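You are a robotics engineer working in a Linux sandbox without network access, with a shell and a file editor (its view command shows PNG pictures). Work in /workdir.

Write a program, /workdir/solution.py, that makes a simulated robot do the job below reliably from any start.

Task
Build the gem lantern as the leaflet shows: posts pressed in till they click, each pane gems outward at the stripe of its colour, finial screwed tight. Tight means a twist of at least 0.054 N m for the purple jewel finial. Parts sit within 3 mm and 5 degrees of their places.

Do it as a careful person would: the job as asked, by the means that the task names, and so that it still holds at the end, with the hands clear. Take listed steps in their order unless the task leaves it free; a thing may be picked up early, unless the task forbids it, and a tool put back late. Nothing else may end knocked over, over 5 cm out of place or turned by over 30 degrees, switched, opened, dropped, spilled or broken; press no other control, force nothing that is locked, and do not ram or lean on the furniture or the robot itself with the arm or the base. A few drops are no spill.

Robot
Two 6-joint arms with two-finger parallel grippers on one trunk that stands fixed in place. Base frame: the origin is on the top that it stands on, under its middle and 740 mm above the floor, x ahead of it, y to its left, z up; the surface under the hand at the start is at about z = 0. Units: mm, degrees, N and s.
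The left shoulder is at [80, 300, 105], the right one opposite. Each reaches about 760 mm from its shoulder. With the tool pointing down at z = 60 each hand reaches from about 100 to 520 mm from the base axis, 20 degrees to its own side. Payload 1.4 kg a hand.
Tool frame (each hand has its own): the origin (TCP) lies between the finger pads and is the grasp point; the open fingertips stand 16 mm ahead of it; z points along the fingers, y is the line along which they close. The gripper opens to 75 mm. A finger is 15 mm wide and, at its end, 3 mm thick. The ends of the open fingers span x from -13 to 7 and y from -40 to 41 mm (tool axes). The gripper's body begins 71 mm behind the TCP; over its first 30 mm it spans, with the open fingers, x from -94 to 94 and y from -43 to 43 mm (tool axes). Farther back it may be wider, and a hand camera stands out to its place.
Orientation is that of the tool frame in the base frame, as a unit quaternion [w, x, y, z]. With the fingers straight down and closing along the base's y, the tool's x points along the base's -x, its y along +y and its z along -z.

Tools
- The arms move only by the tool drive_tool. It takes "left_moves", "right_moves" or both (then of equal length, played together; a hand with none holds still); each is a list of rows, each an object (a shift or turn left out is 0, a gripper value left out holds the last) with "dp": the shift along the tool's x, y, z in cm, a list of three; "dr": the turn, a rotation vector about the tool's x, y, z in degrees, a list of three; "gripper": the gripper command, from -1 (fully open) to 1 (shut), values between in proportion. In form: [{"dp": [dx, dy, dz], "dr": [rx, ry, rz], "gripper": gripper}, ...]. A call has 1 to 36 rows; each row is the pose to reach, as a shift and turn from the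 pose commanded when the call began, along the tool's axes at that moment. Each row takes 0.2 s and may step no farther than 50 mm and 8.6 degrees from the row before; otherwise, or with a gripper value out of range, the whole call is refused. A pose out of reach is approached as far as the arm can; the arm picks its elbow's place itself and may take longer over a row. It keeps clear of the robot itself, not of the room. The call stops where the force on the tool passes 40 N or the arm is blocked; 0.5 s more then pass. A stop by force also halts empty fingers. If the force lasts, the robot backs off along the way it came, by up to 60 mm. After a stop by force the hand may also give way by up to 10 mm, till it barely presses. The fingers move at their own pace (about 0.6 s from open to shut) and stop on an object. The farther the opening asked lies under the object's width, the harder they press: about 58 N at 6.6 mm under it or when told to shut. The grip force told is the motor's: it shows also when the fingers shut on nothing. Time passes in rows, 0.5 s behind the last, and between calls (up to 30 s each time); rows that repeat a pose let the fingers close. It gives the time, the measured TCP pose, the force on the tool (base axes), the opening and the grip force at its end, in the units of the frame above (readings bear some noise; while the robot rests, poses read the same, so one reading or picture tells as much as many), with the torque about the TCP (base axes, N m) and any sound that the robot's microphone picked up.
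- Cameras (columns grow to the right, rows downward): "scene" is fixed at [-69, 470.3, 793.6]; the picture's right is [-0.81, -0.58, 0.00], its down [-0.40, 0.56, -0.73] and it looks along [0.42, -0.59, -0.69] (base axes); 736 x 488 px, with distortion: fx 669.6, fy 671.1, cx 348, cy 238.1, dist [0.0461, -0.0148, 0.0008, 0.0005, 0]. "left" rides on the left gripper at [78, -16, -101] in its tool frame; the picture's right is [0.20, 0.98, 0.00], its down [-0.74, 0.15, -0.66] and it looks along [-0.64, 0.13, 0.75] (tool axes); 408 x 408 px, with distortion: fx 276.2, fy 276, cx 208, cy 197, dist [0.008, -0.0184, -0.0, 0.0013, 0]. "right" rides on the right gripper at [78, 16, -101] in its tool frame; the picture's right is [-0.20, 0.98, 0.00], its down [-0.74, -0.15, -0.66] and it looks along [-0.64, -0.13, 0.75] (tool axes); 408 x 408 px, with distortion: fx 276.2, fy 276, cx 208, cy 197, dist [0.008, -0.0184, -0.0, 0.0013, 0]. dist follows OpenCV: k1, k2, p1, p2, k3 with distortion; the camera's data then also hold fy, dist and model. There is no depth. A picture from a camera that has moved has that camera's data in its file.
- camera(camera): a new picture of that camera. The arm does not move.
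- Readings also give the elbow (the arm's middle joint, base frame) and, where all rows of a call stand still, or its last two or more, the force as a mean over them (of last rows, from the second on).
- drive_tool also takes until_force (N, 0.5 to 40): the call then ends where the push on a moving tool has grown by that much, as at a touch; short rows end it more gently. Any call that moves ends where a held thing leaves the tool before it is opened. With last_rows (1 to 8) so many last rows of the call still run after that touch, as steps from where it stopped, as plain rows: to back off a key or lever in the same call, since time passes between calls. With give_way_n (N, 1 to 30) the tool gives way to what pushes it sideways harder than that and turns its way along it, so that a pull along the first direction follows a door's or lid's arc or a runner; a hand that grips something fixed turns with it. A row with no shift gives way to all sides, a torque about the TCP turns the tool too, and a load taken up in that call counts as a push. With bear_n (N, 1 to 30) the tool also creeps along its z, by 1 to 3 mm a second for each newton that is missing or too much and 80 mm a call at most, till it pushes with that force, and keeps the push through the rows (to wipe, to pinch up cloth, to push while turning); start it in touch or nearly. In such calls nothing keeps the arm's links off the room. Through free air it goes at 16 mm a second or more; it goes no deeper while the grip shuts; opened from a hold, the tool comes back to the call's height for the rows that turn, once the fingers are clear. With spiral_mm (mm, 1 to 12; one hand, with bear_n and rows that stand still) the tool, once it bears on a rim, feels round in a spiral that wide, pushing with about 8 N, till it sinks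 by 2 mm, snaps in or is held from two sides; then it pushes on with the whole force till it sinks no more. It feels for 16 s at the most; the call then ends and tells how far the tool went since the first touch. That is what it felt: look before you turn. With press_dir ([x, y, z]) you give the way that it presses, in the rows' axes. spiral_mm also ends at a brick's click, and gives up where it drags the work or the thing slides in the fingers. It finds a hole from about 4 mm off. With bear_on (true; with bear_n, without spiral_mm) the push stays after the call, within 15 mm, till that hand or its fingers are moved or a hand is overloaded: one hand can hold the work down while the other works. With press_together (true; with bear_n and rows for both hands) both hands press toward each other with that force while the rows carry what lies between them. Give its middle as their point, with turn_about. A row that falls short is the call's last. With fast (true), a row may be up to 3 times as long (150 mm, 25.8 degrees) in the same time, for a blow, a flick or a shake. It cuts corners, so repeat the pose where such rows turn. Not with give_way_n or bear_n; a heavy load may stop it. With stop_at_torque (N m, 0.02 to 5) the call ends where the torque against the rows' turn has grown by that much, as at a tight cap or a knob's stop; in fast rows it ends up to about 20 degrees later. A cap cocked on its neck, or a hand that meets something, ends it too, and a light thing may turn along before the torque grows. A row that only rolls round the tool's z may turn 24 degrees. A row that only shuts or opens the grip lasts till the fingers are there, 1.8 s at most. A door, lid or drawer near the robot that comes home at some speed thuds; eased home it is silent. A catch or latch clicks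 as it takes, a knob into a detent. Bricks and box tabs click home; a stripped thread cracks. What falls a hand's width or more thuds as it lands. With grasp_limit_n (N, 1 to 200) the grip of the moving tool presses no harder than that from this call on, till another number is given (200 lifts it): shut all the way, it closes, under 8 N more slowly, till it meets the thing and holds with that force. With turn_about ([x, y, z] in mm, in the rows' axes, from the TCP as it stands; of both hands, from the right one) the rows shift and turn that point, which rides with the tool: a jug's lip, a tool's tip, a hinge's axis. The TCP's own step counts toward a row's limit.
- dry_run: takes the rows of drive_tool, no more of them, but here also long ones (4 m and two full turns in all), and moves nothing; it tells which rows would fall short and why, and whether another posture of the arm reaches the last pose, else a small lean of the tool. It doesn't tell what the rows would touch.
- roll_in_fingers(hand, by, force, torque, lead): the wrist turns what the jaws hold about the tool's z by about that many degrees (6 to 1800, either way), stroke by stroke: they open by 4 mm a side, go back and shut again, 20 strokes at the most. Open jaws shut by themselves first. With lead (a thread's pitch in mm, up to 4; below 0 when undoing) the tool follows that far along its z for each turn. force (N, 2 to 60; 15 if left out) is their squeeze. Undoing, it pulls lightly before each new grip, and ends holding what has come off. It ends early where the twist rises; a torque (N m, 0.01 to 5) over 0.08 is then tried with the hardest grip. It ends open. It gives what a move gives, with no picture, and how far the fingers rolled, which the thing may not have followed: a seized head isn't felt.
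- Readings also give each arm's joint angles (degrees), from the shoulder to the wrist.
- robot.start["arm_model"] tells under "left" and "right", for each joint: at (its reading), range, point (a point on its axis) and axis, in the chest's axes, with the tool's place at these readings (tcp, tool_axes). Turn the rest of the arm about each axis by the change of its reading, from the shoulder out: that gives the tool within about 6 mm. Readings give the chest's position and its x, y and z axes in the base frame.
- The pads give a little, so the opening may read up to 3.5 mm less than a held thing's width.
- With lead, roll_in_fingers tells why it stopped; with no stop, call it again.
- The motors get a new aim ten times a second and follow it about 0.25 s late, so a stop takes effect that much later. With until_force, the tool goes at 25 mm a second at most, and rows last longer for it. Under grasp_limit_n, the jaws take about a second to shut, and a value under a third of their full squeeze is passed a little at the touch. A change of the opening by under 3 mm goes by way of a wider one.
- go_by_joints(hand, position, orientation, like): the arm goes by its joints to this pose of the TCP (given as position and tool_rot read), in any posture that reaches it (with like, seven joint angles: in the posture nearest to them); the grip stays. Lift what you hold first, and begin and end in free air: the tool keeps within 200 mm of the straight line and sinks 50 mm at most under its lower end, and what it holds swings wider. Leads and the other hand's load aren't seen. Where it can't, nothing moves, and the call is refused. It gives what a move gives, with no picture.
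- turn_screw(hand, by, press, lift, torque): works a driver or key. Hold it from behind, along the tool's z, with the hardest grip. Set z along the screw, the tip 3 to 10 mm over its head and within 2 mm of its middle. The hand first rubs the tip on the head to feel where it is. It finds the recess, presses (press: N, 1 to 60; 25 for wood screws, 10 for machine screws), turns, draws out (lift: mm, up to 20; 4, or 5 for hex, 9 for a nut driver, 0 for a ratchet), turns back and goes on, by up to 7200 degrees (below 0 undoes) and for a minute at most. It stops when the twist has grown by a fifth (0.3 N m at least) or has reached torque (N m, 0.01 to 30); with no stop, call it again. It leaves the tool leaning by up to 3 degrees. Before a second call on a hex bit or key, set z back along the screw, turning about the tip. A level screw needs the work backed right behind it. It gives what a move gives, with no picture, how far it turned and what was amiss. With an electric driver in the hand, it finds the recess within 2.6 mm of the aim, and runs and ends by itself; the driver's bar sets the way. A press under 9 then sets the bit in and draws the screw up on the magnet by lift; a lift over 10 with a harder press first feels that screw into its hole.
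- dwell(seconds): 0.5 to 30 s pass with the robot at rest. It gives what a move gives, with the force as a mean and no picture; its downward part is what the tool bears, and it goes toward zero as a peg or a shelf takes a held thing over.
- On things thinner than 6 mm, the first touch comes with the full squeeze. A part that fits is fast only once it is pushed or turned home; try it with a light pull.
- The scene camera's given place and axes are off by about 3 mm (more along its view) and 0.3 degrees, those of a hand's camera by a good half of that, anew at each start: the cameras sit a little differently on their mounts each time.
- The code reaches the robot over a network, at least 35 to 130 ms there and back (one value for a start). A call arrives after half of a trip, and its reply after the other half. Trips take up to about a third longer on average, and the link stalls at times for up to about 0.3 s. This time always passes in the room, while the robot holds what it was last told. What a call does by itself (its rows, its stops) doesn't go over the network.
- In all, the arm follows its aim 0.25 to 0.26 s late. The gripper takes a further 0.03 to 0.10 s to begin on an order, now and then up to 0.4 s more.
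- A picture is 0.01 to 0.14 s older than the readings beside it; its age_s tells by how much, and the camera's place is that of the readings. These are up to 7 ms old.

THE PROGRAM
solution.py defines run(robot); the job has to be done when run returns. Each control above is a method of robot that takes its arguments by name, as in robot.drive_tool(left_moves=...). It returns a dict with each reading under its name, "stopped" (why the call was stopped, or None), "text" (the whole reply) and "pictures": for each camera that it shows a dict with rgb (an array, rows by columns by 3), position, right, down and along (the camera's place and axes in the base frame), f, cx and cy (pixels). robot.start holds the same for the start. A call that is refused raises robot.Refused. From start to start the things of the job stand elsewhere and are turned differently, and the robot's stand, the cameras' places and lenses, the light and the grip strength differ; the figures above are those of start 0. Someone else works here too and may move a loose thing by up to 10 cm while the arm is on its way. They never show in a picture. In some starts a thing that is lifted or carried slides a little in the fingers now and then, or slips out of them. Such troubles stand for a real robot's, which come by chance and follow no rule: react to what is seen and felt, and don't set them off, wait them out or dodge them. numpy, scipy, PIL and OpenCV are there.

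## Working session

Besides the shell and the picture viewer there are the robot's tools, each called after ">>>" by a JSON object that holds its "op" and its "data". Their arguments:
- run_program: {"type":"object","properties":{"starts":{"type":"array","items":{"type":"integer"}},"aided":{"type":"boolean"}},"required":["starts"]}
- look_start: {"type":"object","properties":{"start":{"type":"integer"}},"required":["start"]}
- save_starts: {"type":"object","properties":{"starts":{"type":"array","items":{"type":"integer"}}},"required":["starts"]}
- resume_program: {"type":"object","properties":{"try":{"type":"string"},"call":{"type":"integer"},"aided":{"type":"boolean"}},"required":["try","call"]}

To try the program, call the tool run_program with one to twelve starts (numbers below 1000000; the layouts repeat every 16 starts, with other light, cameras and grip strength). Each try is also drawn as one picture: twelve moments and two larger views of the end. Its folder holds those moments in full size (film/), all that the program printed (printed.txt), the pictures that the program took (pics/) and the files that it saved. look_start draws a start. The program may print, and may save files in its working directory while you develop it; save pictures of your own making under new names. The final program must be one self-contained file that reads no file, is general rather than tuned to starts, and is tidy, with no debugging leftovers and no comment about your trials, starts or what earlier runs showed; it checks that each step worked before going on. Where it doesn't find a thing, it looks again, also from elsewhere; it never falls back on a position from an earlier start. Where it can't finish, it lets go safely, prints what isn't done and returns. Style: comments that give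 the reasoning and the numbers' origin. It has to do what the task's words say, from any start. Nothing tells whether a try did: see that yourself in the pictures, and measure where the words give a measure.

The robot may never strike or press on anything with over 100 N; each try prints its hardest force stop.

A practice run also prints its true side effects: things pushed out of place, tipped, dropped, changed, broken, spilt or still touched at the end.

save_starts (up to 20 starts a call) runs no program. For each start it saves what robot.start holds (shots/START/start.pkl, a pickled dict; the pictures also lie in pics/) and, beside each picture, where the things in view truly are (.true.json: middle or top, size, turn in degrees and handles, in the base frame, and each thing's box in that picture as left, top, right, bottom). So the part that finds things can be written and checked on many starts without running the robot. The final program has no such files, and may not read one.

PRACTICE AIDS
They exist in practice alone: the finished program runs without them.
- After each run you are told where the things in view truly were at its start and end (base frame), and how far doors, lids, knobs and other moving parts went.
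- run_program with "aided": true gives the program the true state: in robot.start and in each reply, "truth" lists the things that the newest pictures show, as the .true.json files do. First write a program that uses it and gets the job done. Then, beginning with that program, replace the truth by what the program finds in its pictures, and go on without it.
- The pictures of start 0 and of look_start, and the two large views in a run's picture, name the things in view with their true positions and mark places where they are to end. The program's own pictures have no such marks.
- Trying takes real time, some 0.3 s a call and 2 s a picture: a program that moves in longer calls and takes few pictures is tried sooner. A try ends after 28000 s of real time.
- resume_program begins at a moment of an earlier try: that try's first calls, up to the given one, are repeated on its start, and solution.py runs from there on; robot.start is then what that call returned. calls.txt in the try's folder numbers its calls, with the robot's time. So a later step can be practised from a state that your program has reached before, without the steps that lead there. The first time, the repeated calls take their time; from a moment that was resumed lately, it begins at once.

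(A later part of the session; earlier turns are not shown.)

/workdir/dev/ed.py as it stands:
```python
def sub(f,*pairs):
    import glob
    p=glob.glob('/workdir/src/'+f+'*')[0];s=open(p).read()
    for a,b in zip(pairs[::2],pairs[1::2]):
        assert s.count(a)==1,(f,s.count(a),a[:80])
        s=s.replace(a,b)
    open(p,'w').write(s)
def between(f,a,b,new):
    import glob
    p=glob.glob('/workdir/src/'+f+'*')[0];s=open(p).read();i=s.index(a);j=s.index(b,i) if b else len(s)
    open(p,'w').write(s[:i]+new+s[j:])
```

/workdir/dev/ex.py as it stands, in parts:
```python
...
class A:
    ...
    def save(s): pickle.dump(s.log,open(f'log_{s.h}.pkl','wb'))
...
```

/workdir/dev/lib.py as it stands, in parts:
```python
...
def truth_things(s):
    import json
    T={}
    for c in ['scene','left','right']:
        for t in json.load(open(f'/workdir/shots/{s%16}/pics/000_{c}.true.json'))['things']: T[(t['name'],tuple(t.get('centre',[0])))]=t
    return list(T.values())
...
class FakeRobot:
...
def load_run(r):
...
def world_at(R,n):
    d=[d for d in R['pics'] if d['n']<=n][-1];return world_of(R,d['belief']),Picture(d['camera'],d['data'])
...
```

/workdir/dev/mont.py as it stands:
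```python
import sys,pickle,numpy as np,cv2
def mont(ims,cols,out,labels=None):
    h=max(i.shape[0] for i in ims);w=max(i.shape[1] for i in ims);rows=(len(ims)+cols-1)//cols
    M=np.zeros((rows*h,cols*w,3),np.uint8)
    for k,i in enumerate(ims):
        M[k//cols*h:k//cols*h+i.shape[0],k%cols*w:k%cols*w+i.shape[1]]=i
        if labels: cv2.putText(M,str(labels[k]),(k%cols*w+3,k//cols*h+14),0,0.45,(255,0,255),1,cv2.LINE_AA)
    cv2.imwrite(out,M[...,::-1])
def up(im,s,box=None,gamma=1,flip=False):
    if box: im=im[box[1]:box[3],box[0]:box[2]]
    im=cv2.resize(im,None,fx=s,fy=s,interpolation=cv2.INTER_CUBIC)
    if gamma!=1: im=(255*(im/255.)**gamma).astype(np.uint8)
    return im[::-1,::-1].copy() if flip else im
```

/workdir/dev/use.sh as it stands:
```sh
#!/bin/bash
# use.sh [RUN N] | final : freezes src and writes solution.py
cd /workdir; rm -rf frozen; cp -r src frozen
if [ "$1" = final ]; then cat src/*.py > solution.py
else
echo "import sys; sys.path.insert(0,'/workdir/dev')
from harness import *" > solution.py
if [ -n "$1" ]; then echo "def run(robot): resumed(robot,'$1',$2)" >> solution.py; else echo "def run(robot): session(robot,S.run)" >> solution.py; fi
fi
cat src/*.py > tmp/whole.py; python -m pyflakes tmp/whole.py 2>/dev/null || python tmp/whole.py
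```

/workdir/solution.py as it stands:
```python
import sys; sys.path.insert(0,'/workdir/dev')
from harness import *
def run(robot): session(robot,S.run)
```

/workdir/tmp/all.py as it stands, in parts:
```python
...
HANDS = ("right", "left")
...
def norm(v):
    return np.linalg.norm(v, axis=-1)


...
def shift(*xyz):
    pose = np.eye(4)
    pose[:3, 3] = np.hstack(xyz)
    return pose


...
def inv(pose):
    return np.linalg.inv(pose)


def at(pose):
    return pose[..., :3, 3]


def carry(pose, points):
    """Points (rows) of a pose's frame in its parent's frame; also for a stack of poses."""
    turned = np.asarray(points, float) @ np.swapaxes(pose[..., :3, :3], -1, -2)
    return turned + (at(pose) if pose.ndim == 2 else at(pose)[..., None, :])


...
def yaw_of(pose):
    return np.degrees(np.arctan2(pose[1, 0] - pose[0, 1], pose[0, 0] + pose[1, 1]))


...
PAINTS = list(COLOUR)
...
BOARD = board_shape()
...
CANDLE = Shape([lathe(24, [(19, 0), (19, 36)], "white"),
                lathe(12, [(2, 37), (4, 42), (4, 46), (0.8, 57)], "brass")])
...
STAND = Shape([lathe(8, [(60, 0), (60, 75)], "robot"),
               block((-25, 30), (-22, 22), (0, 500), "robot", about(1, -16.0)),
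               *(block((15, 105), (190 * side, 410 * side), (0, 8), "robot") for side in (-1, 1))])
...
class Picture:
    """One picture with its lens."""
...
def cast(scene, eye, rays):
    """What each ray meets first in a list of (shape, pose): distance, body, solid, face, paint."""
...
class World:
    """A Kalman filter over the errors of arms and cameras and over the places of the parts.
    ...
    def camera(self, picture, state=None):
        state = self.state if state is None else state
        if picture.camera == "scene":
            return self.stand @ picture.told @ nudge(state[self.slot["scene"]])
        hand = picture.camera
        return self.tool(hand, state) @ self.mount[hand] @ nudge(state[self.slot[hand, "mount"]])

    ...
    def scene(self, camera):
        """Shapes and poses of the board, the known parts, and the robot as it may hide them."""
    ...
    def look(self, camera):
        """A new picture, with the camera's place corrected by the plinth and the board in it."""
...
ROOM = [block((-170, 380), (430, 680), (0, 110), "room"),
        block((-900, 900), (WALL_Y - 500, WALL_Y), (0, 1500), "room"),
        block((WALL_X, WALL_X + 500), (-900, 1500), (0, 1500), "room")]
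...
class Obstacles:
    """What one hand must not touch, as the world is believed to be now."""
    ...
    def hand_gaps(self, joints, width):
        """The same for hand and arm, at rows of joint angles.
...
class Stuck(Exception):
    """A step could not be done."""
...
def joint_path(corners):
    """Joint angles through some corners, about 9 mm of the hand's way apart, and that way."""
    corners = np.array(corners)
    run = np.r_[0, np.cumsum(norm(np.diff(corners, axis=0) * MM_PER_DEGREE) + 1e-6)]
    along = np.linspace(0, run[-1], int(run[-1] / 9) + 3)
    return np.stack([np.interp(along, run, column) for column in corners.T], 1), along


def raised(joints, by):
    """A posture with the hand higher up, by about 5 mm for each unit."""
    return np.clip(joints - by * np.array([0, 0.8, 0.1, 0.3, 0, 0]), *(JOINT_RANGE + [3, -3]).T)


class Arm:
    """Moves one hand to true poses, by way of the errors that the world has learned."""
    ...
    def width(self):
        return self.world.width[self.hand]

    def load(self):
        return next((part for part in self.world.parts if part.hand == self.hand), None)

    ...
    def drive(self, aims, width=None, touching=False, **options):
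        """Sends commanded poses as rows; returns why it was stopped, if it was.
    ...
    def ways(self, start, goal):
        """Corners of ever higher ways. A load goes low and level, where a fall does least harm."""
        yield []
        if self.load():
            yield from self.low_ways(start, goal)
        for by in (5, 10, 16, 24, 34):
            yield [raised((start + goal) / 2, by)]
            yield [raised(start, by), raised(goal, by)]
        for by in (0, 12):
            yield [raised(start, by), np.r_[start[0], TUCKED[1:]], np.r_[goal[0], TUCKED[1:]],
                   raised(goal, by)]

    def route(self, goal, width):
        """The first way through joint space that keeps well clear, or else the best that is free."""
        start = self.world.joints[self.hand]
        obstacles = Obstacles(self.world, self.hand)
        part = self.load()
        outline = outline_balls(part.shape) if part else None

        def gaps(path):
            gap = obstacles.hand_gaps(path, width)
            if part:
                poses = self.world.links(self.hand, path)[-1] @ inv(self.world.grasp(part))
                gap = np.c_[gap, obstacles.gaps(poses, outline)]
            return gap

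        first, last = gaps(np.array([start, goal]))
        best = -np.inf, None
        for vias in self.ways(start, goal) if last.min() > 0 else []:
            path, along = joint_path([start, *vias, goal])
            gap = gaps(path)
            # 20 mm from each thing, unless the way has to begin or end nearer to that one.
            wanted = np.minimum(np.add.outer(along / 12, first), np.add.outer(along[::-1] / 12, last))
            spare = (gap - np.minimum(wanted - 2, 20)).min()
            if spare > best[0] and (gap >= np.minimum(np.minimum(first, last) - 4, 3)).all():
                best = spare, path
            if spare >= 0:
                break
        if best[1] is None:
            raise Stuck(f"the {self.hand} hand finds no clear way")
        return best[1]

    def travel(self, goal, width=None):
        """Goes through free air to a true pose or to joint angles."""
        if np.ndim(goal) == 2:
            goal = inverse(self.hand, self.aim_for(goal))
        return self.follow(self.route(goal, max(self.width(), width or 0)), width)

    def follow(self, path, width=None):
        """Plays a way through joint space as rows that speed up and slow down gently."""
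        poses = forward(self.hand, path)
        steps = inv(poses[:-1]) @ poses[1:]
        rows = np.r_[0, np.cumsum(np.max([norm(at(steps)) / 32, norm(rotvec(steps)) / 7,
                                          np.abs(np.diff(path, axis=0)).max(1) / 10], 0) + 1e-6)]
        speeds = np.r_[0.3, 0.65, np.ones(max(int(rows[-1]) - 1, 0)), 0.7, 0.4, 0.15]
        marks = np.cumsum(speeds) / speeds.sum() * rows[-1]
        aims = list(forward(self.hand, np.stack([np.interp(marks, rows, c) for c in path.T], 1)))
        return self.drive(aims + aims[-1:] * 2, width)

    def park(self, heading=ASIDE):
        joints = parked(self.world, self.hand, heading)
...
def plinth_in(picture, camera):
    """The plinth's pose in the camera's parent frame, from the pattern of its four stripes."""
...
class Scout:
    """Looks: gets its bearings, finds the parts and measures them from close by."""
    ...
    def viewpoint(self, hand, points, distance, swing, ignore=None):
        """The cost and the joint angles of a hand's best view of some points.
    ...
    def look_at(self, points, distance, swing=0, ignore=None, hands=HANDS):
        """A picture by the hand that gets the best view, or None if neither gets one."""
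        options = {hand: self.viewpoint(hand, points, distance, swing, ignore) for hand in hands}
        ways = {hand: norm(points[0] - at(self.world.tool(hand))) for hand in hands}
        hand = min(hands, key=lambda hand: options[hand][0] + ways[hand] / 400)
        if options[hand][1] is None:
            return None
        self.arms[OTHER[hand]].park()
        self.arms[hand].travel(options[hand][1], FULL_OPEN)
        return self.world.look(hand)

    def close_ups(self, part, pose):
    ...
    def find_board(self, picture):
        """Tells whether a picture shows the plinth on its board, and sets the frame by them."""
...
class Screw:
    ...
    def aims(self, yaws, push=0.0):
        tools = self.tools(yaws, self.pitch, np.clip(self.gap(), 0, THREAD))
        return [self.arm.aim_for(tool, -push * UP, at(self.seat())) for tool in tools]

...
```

View /workdir/tmp/a.png

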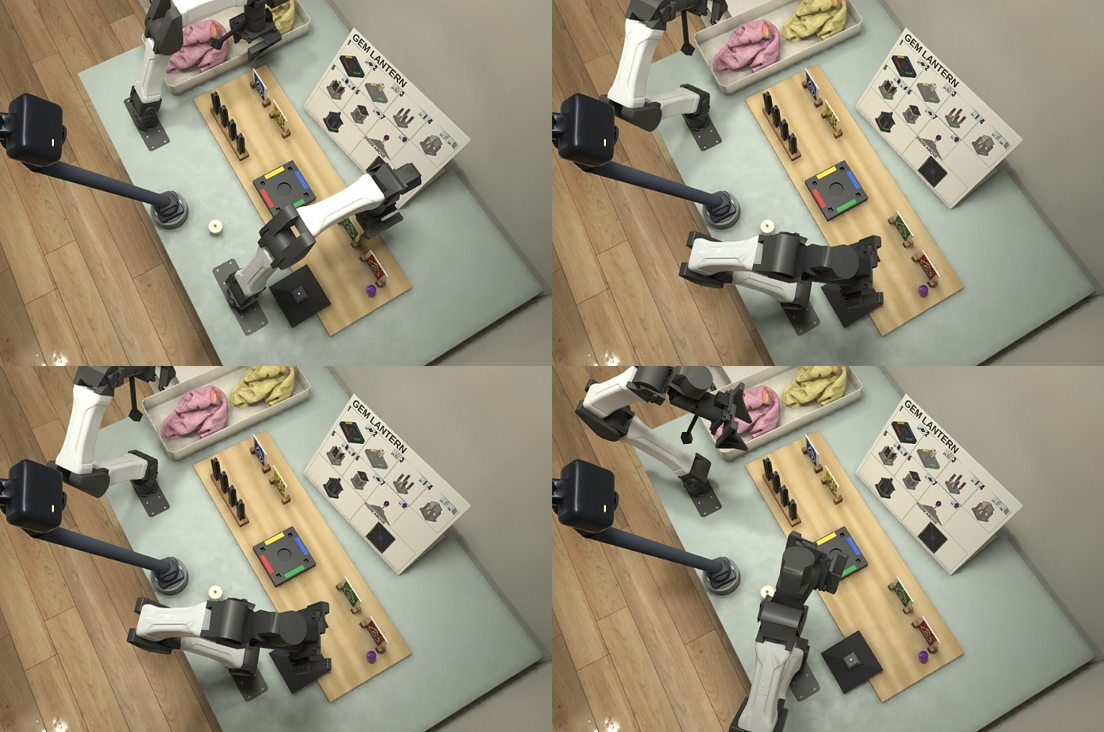

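```bash
cd /workdir/dev; cat > t48.py <<'E'
from lib import *
R=load_run('029_start126');w,pic=world_at(R,53)
arms={h:Arm(w,h) for h in HANDS};sc=Scout(w,arms)
P=shift(-220.8,-4.4,0);pts=[carry(P,CANDLE.middle),carry(P,[0,0,3])]
print('now',w.joints)
for swing in (-45,45,0):
  for h in HANDS:
    c,q=sc.viewpoint(h,pts,90,swing,w.candle);print(swing,h,c,q)
    if h=='left':
        O=Obstacles(w,h);s=w.joints[h];first,last=O.hand_gaps(np.array([s,q]),75);print('   ends',first.min(),first.argmin(),last.min(),last.argmin(),len(first))
        if swing==45:
          for v in arms[h].ways(s,q):
            path,_=joint_path([s,*v,q]);g=O.hand_gaps(path,75);print('     ',len(v),g.min().round(1),g.min(0).argmin())
print(len(BOARD.solids),len(ROOM),len(STAND.solids))
E
python t48.py; grep -n -A8 '^STAND' ../src/*.py; sed -n 75,202p ../src/70_find.py
```

```text
now {'right': array([-30.33, -40.2 ,  95.3 ,  69.81,  89.15,  -0.09]), 'left': array([ 84.16,  27.45,  67.35,  77.8 ,  80.64, -47.36])}
-45 right 0.0 [ 69.27  -9.61 112.94  79.6   88.13  37.03]
-45 left 0.4 [ 84.2   28.44  65.69  78.48  80.55 -47.36]
   ends 32.33929064103076 13 33.03799812872127 13 47
45 right 0.4 [ 76.45 -19.46 119.39  75.99  80.83 -45.25]
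45 left 0.9 [84.78 29.24 64.37 80.91 96.32 57.34]
   ends 32.33929064103076 13 28.69603889704382 14 47
      0 -6.3 14
      1 -6.2 14
      2 -5.0 14
      1 -5.2 14
      2 -3.9 14
      1 -4.4 14
      2 -1.5 14
      1 -5.3 14
      2 0.6 14
      1 -3.7 14
      2 0.7 14
      4 -11.3 14
      4 -4.7 14
0 right 0.0 [ 77.18  -7.39 110.95  79.23  88.09  -0.06]
0 left 0.4 [84.46 27.2  67.69 74.71 87.6  -2.44]
   ends 32.33929064103076 13 33.037966904782735 13 47
10 3 4
../src/20_shapes.py:164:STAND = Shape([lathe(8, [(60, 0), (60, 75)], "robot"),
../src/20_shapes.py-165-               block((-25, 30), (-22, 22), (0, 500), "robot", about(1, -16.0)),
../src/20_shapes.py-166-               *(block((15, 105), (190 * side, 410 * side), (0, 8), "robot") for side in (-1, 1))])
../src/20_shapes.py-167-
../src/20_shapes.py-168-
    bare, odd, tint = np.zeros(covered.shape, bool), np.zeros_like(tone), np.zeros(3)
    for paint in map(PAINTS.index, ["room", "wood"] + ["black"] * bool(part.hint)):
        area = ndimage.binary_erosion(expected == paint)
        if area.sum() > 4 * np.pi * radius**2 + 500 and PAINTS[paint] != "black":
            usual = np.median(tone[area], 0)
            odd[area], tint = tone[area] - usual, usual - PAINT_TONE[paint]
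        else:
            odd[area] = tone[area] - tint - PAINT_TONE[paint]
        bare |= area
    # Shadows and grain are wider than the part, so a wide median takes them out.
    coarse = cv2.medianBlur(np.clip(odd * 100 + 128, 0, 255).astype(np.uint8), 2 * int(3 * radius) + 1)
    unusual = np.clip(norm((odd - (coarse - 128.0) / 100) / [0.09, 0.04, 0.045]) - 1, 0, 1)
    alike = 0
    for paint in {solid.paint for solid in part.shape.solids if solid.radius > 14}:
        leeway = 0.07 + 0.3 * norm(PAINT_TONE[paint, 1:])
        distance = norm((tone - tint - PAINT_TONE[paint]) / [0.45, leeway, leeway])
        alike = np.maximum(alike, np.clip(2.3 - distance, 0, 1))
    inside, seen = ring_mean(unusual * alike, bare, 0, radius)
    around, free = ring_mean(unusual * alike, bare, 1.6 * radius, 2.8 * radius)
    strength = (inside - 1.5 * around) * np.sqrt(np.maximum(seen, 0)) * (0.7 + 0.3 * free)
    patches = []
    while strength.max() > 0.22 and len(patches) < 6:
        patches.append(points[np.unravel_index(strength.argmax(), strength.shape)])
        strength[norm(points - patches[-1]) < 40 + PATCH[part.kind]] = 0
    return patches


def over_board(points):
    """How far points lie inside the board's outline; negative outside."""
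    x, y = points[..., 0], points[..., 1]
    return np.min([x - BOARD_X[0], BOARD_X[1] - x, y - BOARD_Y[0], BOARD_Y[1] - y], 0)


def resting(shape, pose):
    """The pose, raised or lowered until the shape touches the table or the board."""
    points = carry(pose, np.vstack([shape.point, shape.corners]))
    return shift(0, 0, (BOARD_TOP * (over_board(points) > 0) - points[:, 2]).max()) @ pose


def guesses_at(part, eye, patch):
    """Poses in which a part may rest so that its middle is seen in line with a patch."""

    def in_line(height):
        return eye + (patch - eye) * (eye[2] - height) / (eye - patch)[2]

    def off_centre(floor):
        return np.abs(in_line(floor + part.shape.bulk[2])[:2]).max()

    shape, guesses = part.shape, []
    inward = [over_board(patch + step) - over_board(patch) for step in np.eye(3)]
    on_edge = abs(over_board(patch)) < PATCH[part.kind] + 15
    floors = [0, BOARD_TOP] if on_edge else [BOARD_TOP * (over_board(patch) > 0)]
    if part.hint:  # what slips over the lantern stays on the plinth; the roof stays on the posts
        lantern = PLINTH_TOP + POST_HEIGHT * (part.kind == "roof")
        floors = ([floor for floor in floors if off_centre(floor) > 66]
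                  + [lantern] * bool(off_centre(lantern) < 80)) or floors
    for tilt, yaws in ATTITUDES[part.kind]:
        stances = [(np.eye(4), floor) for floor in floors]
        if on_edge and tilt == 0:
            # Half on the board and half on the table, it leans away from the board.
            lean = np.degrees(BOARD_TOP / (1.4 * PATCH[part.kind]))
            stances.append((turn(np.cross(inward, UP) * lean), 0))
        for (lean, floor), yaw in itertools.product(stances, yaws):
            pose = lean @ yawed(yaw) @ about(1, tilt) @ shift(-shape.bulk)
            guesses.append(shift(in_line(floor - carry(pose, shape.corners)[:, 2].min())) @ pose)
    return guesses


Fit = collections.namedtuple("Fit", "merit share pose spread")


def spread_of(*sigma):
    return np.diag(np.square(sigma, dtype=float) + 1e-6)


def fit(view, shape, pose, spread):
    """Fits a shape to one view, from a guess with some covariance (in mm and degrees)."""
    picture, camera, scene = view
    total = np.zeros(6)
    for step in range(3):
        edges = Edges(picture, camera, [(shape, pose), *scene], 0)
        if edges.count < 8:
            return Fit(0, 0, pose, spread)
        move = edges.best_move(-total, spread, wide=step == 0)
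        total += move
        pose = shift(move[:3]) @ pivot(edges.centre, turn(move[3:])) @ pose
    narrowed = inv(inv(spread) + edges.evidence(move, 0.6)[0])
    # An edge proves little where a known thing has one too.
    sides = np.vstack([edges.pixel - 2 * edges.across, edges.pixel + 2 * edges.across])
    before, after = np.split(cast(scene, at(camera), picture.rays(sides) @ camera[:3, :3].T)[1], 2)
    edges.vote[(before != after).any(1)] *= 0.1
    return Fit(edges.merit(move, move - total, spread), edges.share(move), pose, narrowed)


def ranked(fits):
    return sorted(fits, key=lambda one: -one.merit)


def fits_at(view, part, patch):
    """How well each attitude of a part explains a patch, the best first."""
    aside = 3 + PATCH[part.kind] / 4
    rise, lean = (4, 7) if part.hint else (1, 3)  # what has fallen may lean on something
    spread = spread_of(aside, aside, rise, lean, lean, 8)
    guesses = guesses_at(part, at(view.camera), patch)
    fits = ranked(fit(view, part.shape, guess, spread) for guess in guesses)
    if part.kind == "post":  # the patch may be anywhere along it
        guesses = [fits[0].pose @ shift(0, 0, slide) @ pivot(POST.middle, about(0, flip))
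                   for slide, flip in zip(*grid(range(-45, 46, 15), (0, 180)))]
        fits += [fit(view, POST, guess, spread) for guess in guesses]
    return ranked(fits)


def refit(view, shape, old):
    """Takes a fit on to another view, whose camera's place is about 1 mm off."""
    return fit(view, shape, old.pose, 2 * old.spread + spread_of(1, 1, 0.5, 1, 1, 1))


def face_hue(view, pose):
    """The colour of a pane's gems, as a direction, weighted by how much of them shows."""
    ys, zs = grid(np.linspace(-24, 24, 9), np.linspace(28, 90, 9))
    points = carry(pose, np.c_[np.full(len(ys), 3.0), ys, zs])
    pixels = view.picture.pixel(carry(inv(view.camera), points))
    eye = at(view.camera)
    shows = (cast(view.scene, eye, points - eye)[0] > 1) & view.picture.holds(pixels)
    hues = sample(view.picture.tone, pixels[None])[0, :, 1:] - PAINT_TONE[PAINTS.index("white"), 1:]
    return shows @ hues / len(shows)
```

```bash
cd /workdir; python - <<'E'
import sys; sys.path.insert(0,'dev')
from ed import *
sub('60','''                   raised(goal, by)]

    def route(self, goal, width):
        """The first way through joint space that keeps well clear, or else the best that is free."""
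''','''                   raised(goal, by)]
        yield [TUCKED]

    def route(self, goal, width):
        """The first way through joint space that keeps well clear, else the best free one, else None."""
''','''        if best[1] is None:
            raise Stuck(f"the {self.hand} hand finds no clear way")
        return best[1]
''','''        return best[1]
''','''        return self.follow(self.route(goal, max(self.width(), width or 0)), width)
''','''        path = self.route(goal, max(self.width(), width or 0))
        if path is None:
            raise Stuck(f"the {self.hand} hand finds no clear way")
        self.follow(path, width)
''','''        return self.drive(aims + aims[-1:] * 2, width)

    def park''','''        self.drive(aims + aims[-1:] * 2, width)

    def park''')
sub('75','''        hand = min(hands, key=lambda hand: options[hand][0] + ways[hand] / 400)
        if options[hand][1] is None:
            return None
        self.arms[OTHER[hand]].park()
        self.arms[hand].travel(options[hand][1], FULL_OPEN)
        return self.world.look(hand)
''','''        for hand in sorted(hands, key=lambda hand: options[hand][0] + ways[hand] / 400):
            if options[hand][1] is not None:
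                self.arms[OTHER[hand]].park()
                path = self.arms[hand].route(options[hand][1], FULL_OPEN)
                if path is not None:
                    self.arms[hand].follow(path, FULL_OPEN)
                    return self.world.look(hand)
        return None
''')
E
cd dev; python t48.py | sed -n 7,21p; cat ../src/80_plan.py
```

```text
   ends 32.33929064103076 13 28.69603889704382 14 47
      0 -6.3 14
      1 -6.2 14
      2 -5.0 14
      1 -5.2 14
      2 -3.9 14
      1 -4.4 14
      2 -1.5 14
      1 -5.3 14
      2 0.6 14
      1 -3.7 14
      2 0.7 14
      4 -11.3 14
      4 -4.7 14
      1 16.9 14
# ---------------------------------------------------------------- choosing hands and grasps

class Grip:
    """How a kind of part is held.

    `points` are places for the pads (forward, up; the best first), `yaws` suit its faces, `opening`
    is what the fingers come and go with, and `squeeze` is in N. Where the kit keeps the part upright
    in a rack or holder, it stands `sunk` that deep.
    """

    def __init__(self, points, yaws, pitch, width, opening, squeeze, sunk=0):
        self.yaws, self.width, self.opening = np.array(yaws), width, opening
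        self.squeeze, self.sunk = squeeze, sunk
        pitches = np.arange(-pitch, pitch + 1, 5)
        variants = np.vstack([hold([ahead, 0, up], 0, pitches) for ahead, up in points])
        self.grasps = yawed(self.yaws)[:, None] @ variants


ROUND, SQUARE = range(0, 360, 15), range(0, 360, 90)
JEWEL = 20.0  # height of the finial's widest part
GRIPS = {"candle": Grip([(0, 23)], ROUND, 120, 38, 54, 30),
         "post": Grip(itertools.product((0, -5, 5), (85, 55, 25)), SQUARE, 120, 18, 34, 200, TENON),
         "pane": Grip(itertools.product((0, -12, 12, -23), (64, 54, 44, 74, 84)), (-90, 90), 60, 3.5, 16,
                      200, HOLDER_TOP - BOARD_TOP),
         "roof": Grip([(0, 46)], SQUARE, 60, 28, 46, 200),
         "finial": Grip([(0, JEWEL), (-3, JEWEL), (3, JEWEL)], ROUND, 150, 25, 42, 20)}
# A place for a part: its pose relative to a base part, how far it goes down into something there,
# and by how many degrees the hand must be able to turn it clockwise.
Spot = collections.namedtuple("Spot", "base pose depth twist", defaults=(0, 0))
Move = collections.namedtuple("Move", "cost hand grasp spot")
REGRASP = 3.0  # the cost of setting a part down and taking it anew


def spot_of(world, part):
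    """The spot at which a part rests now."""
    pose = world.pose(part)
    depth = POST_HEIGHT if part.kind == "pane" and part.base else GRIPS[part.kind].sunk
    return Spot(part.base, inv(world.pose(part.base)) @ pose, depth if tilt_of(pose) < 30 else 0)


def lift_from(spot):
    """How far a part has to rise to be free; over the posts the arm has little height to spare."""
    return float(np.clip(spot.depth + 12, 28, POST_HEIGHT + 8))


def lifted(pose, height, lean=0.0):
    """A part's pose some way above its rest.

    An upright hand can't reach as high as a pane has to go. The 5 mm funnels let the pane lean as
    it enters; below them it may use only half of the grooves' 1.4 mm of play, or it would jam.
    """
    limit = np.degrees(np.arctan2(0.7, POST_HEIGHT - 5 - height)) * np.clip(height / 60, 0, 1)
    return shift(UP * height) @ pose @ about(1, np.clip(lean, -limit, limit))


def best_lean(world, hand, pose, lift, grasps):
    """For each grasp, the lean that serves best on the way up, and the joints' room with it."""
    leans = np.array([0, -3, 3, -6, 6, -9, 9] if lift > 60 else [0])
    heights = (0, 76, 82, 88, lift) if lift > 60 else (0, lift)
    room = np.array([np.min([joint_room(world.joints_for(hand, lifted(pose, height, lean) @ grasps))
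                             for height in heights], 0) for lean in leans])
    best = (np.minimum(room, 5).T - np.abs(leans) / 10).argmax(-1)
    return leans[best], np.choose(best, room)


def grasp_costs(world, part, spot):
    """How awkward each hand, yaw and variant is for a part at a spot; infinite where impossible."""
    grip = GRIPS[part.kind]
    pose, lift = world.pose(spot.base) @ spot.pose, lift_from(spot)
    grasps = grip.grasps.reshape(-1, 4, 4)
    tools = pose @ grasps
    pads = carry(grasps, [[0, 0, PAD]])[:, 0]
    # The pads close about level, the tool points downward, and the part stays clear of the palm.
    sound = ((np.abs(tools[:, 2, 1]) < 0.4) & (tools[:, 2, 2] < -0.3)
             & (carry(inv(grasps), part.shape.corners)[..., 2].min(1) > -56))
    costs = np.full((len(HANDS), len(tools)), np.inf)
    for cost, hand in zip(costs, HANDS):
        lean, room = best_lean(world, hand, pose, lift, grasps)
        usable = np.flatnonzero(sound & (room > 1))
        if len(usable):
            obstacles = Obstacles(world, hand, [part], other_parked=True)
            joints = [world.joints_for(hand, shift(UP * z) @ tools[usable]) for z in (0, min(lift, 35))]
            gap = np.min([obstacles.hand_gaps(rows, grip.opening) for rows in joints], (0, 2))
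            awkward = (((180 - tilt_of(tools[usable])) / 45)**2 + 3 * np.abs(tools[usable, 2, 1])
                       + (lean[usable] / 10)**2 + np.maximum(60 - joints[0][:, 2], 0) / 60
                       + 2 / room[usable] + 2 / np.maximum(gap, 1) + norm(pads[usable] - pads[0]) / 100)
            cost[usable] = np.where(gap > 1.5, awkward, np.inf)
        for move in part.failed:
            if move.hand == hand:
                cost += 0.5 + 1.5 * (norm(rotvec(inv(move.grasp) @ grasps)) < 12)
    costs = costs.reshape(len(HANDS), len(grip.yaws), -1)
    steps = int(spot.twist * len(grip.yaws) / 360)
    return np.max([np.roll(costs, step, axis=1) for step in range(steps + 1)], 0)


def best_move(part, here, there, spot):
    """The best one grasp for both ends of a move, given the costs at each of them."""
    grip = GRIPS[part.kind]
    total = here[:, :, None] + there[:, None]
    if part.kind == "pane":  # all other parts look the same from each of their yaws
        total[:, ~np.eye(len(grip.yaws), dtype=bool)] = np.inf
    hand, first, second, variant = np.unravel_index(total.argmin(), total.shape)
    return Move(total.min(), HANDS[hand], grip.grasps[first, variant],
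                spot._replace(pose=spot.pose @ yawed(grip.yaws[second] - grip.yaws[first])))


def slot(world, colour):
    """A pane's place between two posts, gems outward."""
    return Spot(world.plinth, yawed(STRIPE_YAW[colour]) @ shift(SOCKET, 0, 0), POST_HEIGHT)


def stops_for(world, part):
    """Spots where a part can be set down, to be taken anew by another hand or grasp."""
    others = [other for other in world.known() if other is not part]
    if part.kind == "pane":
        spots = [slot(world, colour) for colour in STRIPE_YAW if all(post.built for post in world.posts)]
        spots += [Spot(None, shift(at(holder)), GRIPS["pane"].sunk) for holder in HOLDERS]
        return [spot._replace(pose=spot.pose @ yawed(facing)) for spot in spots for facing in (0, 180)
                if all(norm(at(world.pose(other)) - at(world.pose(spot.base) @ spot.pose)) > 20
                       for other in others)]
    things = [(STAND, world.stand)] + [(other.shape, world.pose(other)) for other in others]
    taken = np.vstack([BOARD.point[BOARD.solid > 0], *(carry(pose, shape.point) for shape, pose in things)])
    places = np.stack(grid(np.arange(-200, 130, 20), np.arange(-360, 361, 20), [0]), 1)
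    size = {"roof": 90, "post": 56}.get(part.kind, 35)
    room = np.array([norm((taken - place)[:, :2]).min() for place in places]) - size
    room[(np.abs(over_board(places)) < size) | (norm(places - at(world.pose(world.plinth))) < 100)] = -999
    attitudes = [] if part.kind == "post" else [np.eye(4)]
    # So close to the table a hand can tip a part by only 60 degrees; let go at 120, it lies down.
    tilt = tilt_of(world.pose(part))
    attitudes += [yawed(yaw) @ about(1, lying) @ shift(-part.shape.bulk)
                  for lying, least in ((90, 45), (120, 150)) if tilt > least for yaw in range(0, 360, 60)]
    spots = []
    for y in (0, -200, 200):  # about 330 mm ahead of the robot, a hand can take most attitudes
        merit = np.minimum(room, 60) - norm(places - carry(world.stand, [330, y, 0])) / 5 - 999 * (room < 8)
        best = merit.argmax()
        spots += [Spot(None, resting(part.shape, shift(places[best]) @ attitude))
                  for attitude in attitudes if room[best] >= 8]
        room[norm(places - places[best]) < 60] = -999
    return spots


def plan(world, part, goal):
    """The cheapest chain of moves that takes a part to a goal; empty if there is none."""
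    spots = [goal, spot_of(world, part), *stops_for(world, part)]

    @functools.cache
    def costs_at(k):
        return grasp_costs(world, part, spots[k])

    order = itertools.count()
    queue = [(0.0, next(order), 1, [])]
    done = set()
    while queue:
        total, _, here, moves = heapq.heappop(queue)
        if here == 0:
            return moves
        if here in done:
            continue
        done.add(here)
        for k in sorted(set(range(len(spots))) - done):
            move = best_move(part, costs_at(here), costs_at(k), spots[k])
            if np.isfinite(move.cost):
                cost = total + move.cost + REGRASP * (k > 0)
                heapq.heappush(queue, (cost, next(order), k, moves + [move]))
            if k == 0 and move.cost < REGRASP + 1:
                break
    return []
```

>>> {"op": "save_starts", "data": {"starts": [200,201,202,203,204,205,206,207,208,209,210,211,212,213,214,215,216,217,218,219]}}

```text
shots/200: start.pkl, pics/000_scene.true.json, pics/000_right.true.json, pics/000_left.true.json
shots/201: start.pkl, pics/000_scene.true.json, pics/000_right.true.json, pics/000_left.true.json
shots/202: start.pkl, pics/000_scene.true.json, pics/000_right.true.json, pics/000_left.true.json
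shots/203: start.pkl, pics/000_scene.true.json, pics/000_right.true.json, pics/000_left.true.json
shots/204: start.pkl, pics/000_scene.true.json, pics/000_right.true.json, pics/000_left.true.json
shots/205: start.pkl, pics/000_scene.true.json, pics/000_right.true.json, pics/000_left.true.json
shots/206: start.pkl, pics/000_scene.true.json, pics/000_right.true.json, pics/000_left.true.json
shots/207: start.pkl, pics/000_scene.true.json, pics/000_right.true.json, pics/000_left.true.json
shots/208: start.pkl, pics/000_scene.true.json, pics/000_right.true.json, pics/000_left.true.json
shots/209: start.pkl, pics/000_scene.true.json, pics/000_right.true.json, pics/000_left.true.json
shots/210: start.pkl, pics/000_scene.true.json, pics/000_right.true.json, pics/000_left.true.json
shots/211: start.pkl, pics/000_scene.true.json, pics/000_right.true.json, pics/000_left.true.json
shots/212: start.pkl, pics/000_scene.true.json, pics/000_right.true.json, pics/000_left.true.json
shots/213: start.pkl, pics/000_scene.true.json, pics/000_right.true.json, pics/000_left.true.json
shots/214: start.pkl, pics/000_scene.true.json, pics/000_right.true.json, pics/000_left.true.json
shots/215: start.pkl, pics/000_scene.true.json, pics/000_right.true.json, pics/000_left.true.json
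shots/216: start.pkl, pics/000_scene.true.json, pics/000_right.true.json, pics/000_left.true.json
shots/217: start.pkl, pics/000_scene.true.json, pics/000_right.true.json, pics/000_left.true.json
shots/218: start.pkl, pics/000_scene.true.json, pics/000_right.true.json, pics/000_left.true.json
shots/219: start.pkl, pics/000_scene.true.json, pics/000_right.true.json, pics/000_left.true.json
```

>>> {"op": "save_starts", "data": {"starts": [220,221,222,223,224,225,226,227,228,229,230,231,232,233,234,235,236,237,238,239]}}

```text
shots/220: start.pkl, pics/000_scene.true.json, pics/000_right.true.json, pics/000_left.true.json
shots/221: start.pkl, pics/000_scene.true.json, pics/000_right.true.json, pics/000_left.true.json
shots/222: start.pkl, pics/000_scene.true.json, pics/000_right.true.json, pics/000_left.true.json
shots/223: start.pkl, pics/000_scene.true.json, pics/000_right.true.json, pics/000_left.true.json
shots/224: start.pkl, pics/000_scene.true.json, pics/000_right.true.json, pics/000_left.true.json
shots/225: start.pkl, pics/000_scene.true.json, pics/000_right.true.json, pics/000_left.true.json
shots/226: start.pkl, pics/000_scene.true.json, pics/000_right.true.json, pics/000_left.true.json
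shots/227: start.pkl, pics/000_scene.true.json, pics/000_right.true.json, pics/000_left.true.json
shots/228: start.pkl, pics/000_scene.true.json, pics/000_right.true.json, pics/000_left.true.json
shots/229: start.pkl, pics/000_scene.true.json, pics/000_right.true.json, pics/000_left.true.json
shots/230: start.pkl, pics/000_scene.true.json, pics/000_right.true.json, pics/000_left.true.json
shots/231: start.pkl, pics/000_scene.true.json, pics/000_right.true.json, pics/000_left.true.json
shots/232: start.pkl, pics/000_scene.true.json, pics/000_right.true.json, pics/000_left.true.json
shots/233: start.pkl, pics/000_scene.true.json, pics/000_right.true.json, pics/000_left.true.json
shots/234: start.pkl, pics/000_scene.true.json, pics/000_right.true.json, pics/000_left.true.json
shots/235: start.pkl, pics/000_scene.true.json, pics/000_right.true.json, pics/000_left.true.json
shots/236: start.pkl, pics/000_scene.true.json, pics/000_right.true.json, pics/000_left.true.json
shots/237: start.pkl, pics/000_scene.true.json, pics/000_right.true.json, pics/000_left.true.json
shots/238: start.pkl, pics/000_scene.true.json, pics/000_right.true.json, pics/000_left.true.json
shots/239: start.pkl, pics/000_scene.true.json, pics/000_right.true.json, pics/000_left.true.json
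```

>>> {"op": "save_starts", "data": {"starts": [240,241,242,243,244,245,246,247,248,249,250,251,252,253,254,255,256,257,258,259]}}

```text
shots/240: start.pkl, pics/000_scene.true.json, pics/000_right.true.json, pics/000_left.true.json
shots/241: start.pkl, pics/000_scene.true.json, pics/000_right.true.json, pics/000_left.true.json
shots/242: start.pkl, pics/000_scene.true.json, pics/000_right.true.json, pics/000_left.true.json
shots/243: start.pkl, pics/000_scene.true.json, pics/000_right.true.json, pics/000_left.true.json
shots/244: start.pkl, pics/000_scene.true.json, pics/000_right.true.json, pics/000_left.true.json
shots/245: start.pkl, pics/000_scene.true.json, pics/000_right.true.json, pics/000_left.true.json
shots/246: start.pkl, pics/000_scene.true.json, pics/000_right.true.json, pics/000_left.true.json
shots/247: start.pkl, pics/000_scene.true.json, pics/000_right.true.json, pics/000_left.true.json
shots/248: start.pkl, pics/000_scene.true.json, pics/000_right.true.json, pics/000_left.true.json
shots/249: start.pkl, pics/000_scene.true.json, pics/000_right.true.json, pics/000_left.true.json
shots/250: start.pkl, pics/000_scene.true.json, pics/000_right.true.json, pics/000_left.true.json
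shots/251: start.pkl, pics/000_scene.true.json, pics/000_right.true.json, pics/000_left.true.json
shots/252: start.pkl, pics/000_scene.true.json, pics/000_right.true.json, pics/000_left.true.json
shots/253: start.pkl, pics/000_scene.true.json, pics/000_right.true.json, pics/000_left.true.json
shots/254: start.pkl, pics/000_scene.true.json, pics/000_right.true.json, pics/000_left.true.json
shots/255: start.pkl, pics/000_scene.true.json, pics/000_right.true.json, pics/000_left.true.json
shots/256: start.pkl, pics/000_scene.true.json, pics/000_right.true.json, pics/000_left.true.json
shots/257: start.pkl, pics/000_scene.true.json, pics/000_right.true.json, pics/000_left.true.json
shots/258: start.pkl, pics/000_scene.true.json, pics/000_right.true.json, pics/000_left.true.json
shots/259: start.pkl, pics/000_scene.true.json, pics/000_right.true.json, pics/000_left.true.json
```

>>> {"op": "save_starts", "data": {"starts": [260,261,262,263,264,265,266,267,268,269,270,271,272,273,274,275,276,277,278,279]}}

```text
shots/260: start.pkl, pics/000_scene.true.json, pics/000_right.true.json, pics/000_left.true.json
shots/261: start.pkl, pics/000_scene.true.json, pics/000_right.true.json, pics/000_left.true.json
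shots/262: start.pkl, pics/000_scene.true.json, pics/000_right.true.json, pics/000_left.true.json
shots/263: start.pkl, pics/000_scene.true.json, pics/000_right.true.json, pics/000_left.true.json
shots/264: start.pkl, pics/000_scene.true.json, pics/000_right.true.json, pics/000_left.true.json
shots/265: start.pkl, pics/000_scene.true.json, pics/000_right.true.json, pics/000_left.true.json
shots/266: start.pkl, pics/000_scene.true.json, pics/000_right.true.json, pics/000_left.true.json
shots/267: start.pkl, pics/000_scene.true.json, pics/000_right.true.json, pics/000_left.true.json
shots/268: start.pkl, pics/000_scene.true.json, pics/000_right.true.json, pics/000_left.true.json
shots/269: start.pkl, pics/000_scene.true.json, pics/000_right.true.json, pics/000_left.true.json
shots/270: start.pkl, pics/000_scene.true.json, pics/000_right.true.json, pics/000_left.true.json
shots/271: start.pkl, pics/000_scene.true.json, pics/000_right.true.json, pics/000_left.true.json
shots/272: start.pkl, pics/000_scene.true.json, pics/000_right.true.json, pics/000_left.true.json
shots/273: start.pkl, pics/000_scene.true.json, pics/000_right.true.json, pics/000_left.true.json
shots/274: start.pkl, pics/000_scene.true.json, pics/000_right.true.json, pics/000_left.true.json
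shots/275: start.pkl, pics/000_scene.true.json, pics/000_right.true.json, pics/000_left.true.json
shots/276: start.pkl, pics/000_scene.true.json, pics/000_right.true.json, pics/000_left.true.json
shots/277: start.pkl, pics/000_scene.true.json, pics/000_right.true.json, pics/000_left.true.json
shots/278: start.pkl, pics/000_scene.true.json, pics/000_right.true.json, pics/000_left.true.json
shots/279: start.pkl, pics/000_scene.true.json, pics/000_right.true.json, pics/000_left.true.json
```

>>> {"op": "save_starts", "data": {"starts": [280,281,282,283,284,285,286,287,288,289,290,291,292,293,294,295,296,297,298,299]}}

```text
shots/280: start.pkl, pics/000_scene.true.json, pics/000_right.true.json, pics/000_left.true.json
shots/281: start.pkl, pics/000_scene.true.json, pics/000_right.true.json, pics/000_left.true.json
shots/282: start.pkl, pics/000_scene.true.json, pics/000_right.true.json, pics/000_left.true.json
shots/283: start.pkl, pics/000_scene.true.json, pics/000_right.true.json, pics/000_left.true.json
shots/284: start.pkl, pics/000_scene.true.json, pics/000_right.true.json, pics/000_left.true.json
shots/285: start.pkl, pics/000_scene.true.json, pics/000_right.true.json, pics/000_left.true.json
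shots/286: start.pkl, pics/000_scene.true.json, pics/000_right.true.json, pics/000_left.true.json
shots/287: start.pkl, pics/000_scene.true.json, pics/000_right.true.json, pics/000_left.true.json
shots/288: start.pkl, pics/000_scene.true.json, pics/000_right.true.json, pics/000_left.true.json
shots/289: start.pkl, pics/000_scene.true.json, pics/000_right.true.json, pics/000_left.true.json
shots/290: start.pkl, pics/000_scene.true.json, pics/000_right.true.json, pics/000_left.true.json
shots/291: start.pkl, pics/000_scene.true.json, pics/000_right.true.json, pics/000_left.true.json
shots/292: start.pkl, pics/000_scene.true.json, pics/000_right.true.json, pics/000_left.true.json
shots/293: start.pkl, pics/000_scene.true.json, pics/000_right.true.json, pics/000_left.true.json
shots/294: start.pkl, pics/000_scene.true.json, pics/000_right.true.json, pics/000_left.true.json
shots/295: start.pkl, pics/000_scene.true.json, pics/000_right.true.json, pics/000_left.true.json
shots/296: start.pkl, pics/000_scene.true.json, pics/000_right.true.json, pics/000_left.true.json
shots/297: start.pkl, pics/000_scene.true.json, pics/000_right.true.json, pics/000_left.true.json
shots/298: start.pkl, pics/000_scene.true.json, pics/000_right.true.json, pics/000_left.true.json
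shots/299: start.pkl, pics/000_scene.true.json, pics/000_right.true.json, pics/000_left.true.json
```

```bash
cd /workdir/dev; cat > t49.py <<'E'
from lib import *
from multiprocessing import Pool
cv2.setNumThreads(1)
def case(s):
    st=pickle.load(open(f'/workdir/shots/{s}/start.pkl','rb'));w=World(FakeRobot(st));sc=Scout(w,{})
    pic=Picture('scene',st['pictures']['scene']);O=np.array([t for t in truth_things(s) if 'plinth' in t['name']][0]['centre'])
    rough=plinth_in(pic,w.camera(pic));r=None if rough is None else np.r_[at(inv(w.stand)@rough)[:2]-O[:2],yaw_of(rough)]
    sh=[];m=w.measure
    def m2(*a,**k): v=m(*a,**k);sh.append(v);return v
    w.measure=m2
    ok=sc.find_board(pic);P=inv(w.stand)
    pts=np.array([[O[0]+dx,O[1]+dy,33] for dx,dy in((57,0),(-57,0),(0,57),(0,-57))],float)
    w.stand=shift(-O[0],-O[1],0);cam=w.camera(pic);vis=(cast([x for x in w.scene('scene') if PAINTS[x[0].solids[0].paint]=='robot'],at(cam),carry(w.stand,pts)-at(cam))[0]>1).sum()
    return s,ok,r,np.r_[at(P)[:2]-O[:2],yaw_of(P)],sh,np.array(st['pictures']['scene']['position']),vis,st['pictures']['scene']['f']/norm(at(cam)),pic.rgb.shape
if __name__=='__main__':
    with Pool(2) as p: res=p.map(case,range(200,300))
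    for s,ok,r,e,sh,pos,vis,sc,shape in res:
        if not ok or np.abs(e).max()>18 or abs(e[2])>1.5 or min(sh)<0.75: print(s,s%16,ok,'rough',r,'err',e if ok else '',np.round([x or 0 for x in sh],2),'cam',pos.round(),'stripes',vis,'px/mm %.2f'%sc)
    print(sum(r[1] for r in res),np.percentile([r[7] for r in res],[0,10,50,90,100]),set(r[8] for r in res))
    P=np.array([r[5] for r in res]);print(np.percentile(P,[0,5,50,95,100],axis=0))
E
time python t49.py
```

```text
203 11 False rough None err  [] cam [ 101. -435. 1125.] stripes 0 px/mm 0.37
207 15 False rough None err  [] cam [  97. -435. 1079.] stripes 0 px/mm 0.43
209 1 False rough None err  [] cam [  -7. -379. 1043.] stripes 1 px/mm 0.48
223 15 False rough None err  [] cam [ -65. -458. 1405.] stripes 1 px/mm 0.45
234 10 False rough None err  [] cam [  38. -455. 1109.] stripes 0 px/mm 0.43
237 13 False rough None err  [] cam [-470. 1282.  734.] stripes 0 px/mm 0.39
244 4 False rough None err  [] cam [-265. 1740. 1474.] stripes 2 px/mm 0.29
245 5 False rough None err  [] cam [-93. 741. 542.] stripes 0 px/mm 0.69
282 10 False rough None err  [] cam [  34. -389. 1124.] stripes 1 px/mm 0.46
291 3 False rough None err  [] cam [-194. 1022.  451.] stripes 0 px/mm 0.51
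90 [0.29 0.42 0.47 0.59 0.69] {(488, 736, 3)}
[[-599.4  -529.1   451.3 ]
 [-353.47 -434.81  778.39]
 [   4.9  -134.2  1090.9 ]
 [ 101.24  591.8  1430.54]
 [ 124.3  1739.8  1474.5 ]]
real	2m1.407s
user	3m50.593s
sys	0m0.928s
```

```bash
cd /workdir; dev/use.sh; python - <<'E'
from PIL import Image
import numpy as np
a=[np.array(Image.open(f'/workdir/shots/{s}/pics/000_scene.png').convert('RGB')) for s in (237,244,245,291)]
im=np.vstack([np.hstack(a[:2]),np.hstack(a[2:])]);Image.fromarray(im).resize((1104,732)).save('/workdir/tmp/a.png')
E
```

```text
(no output)
```

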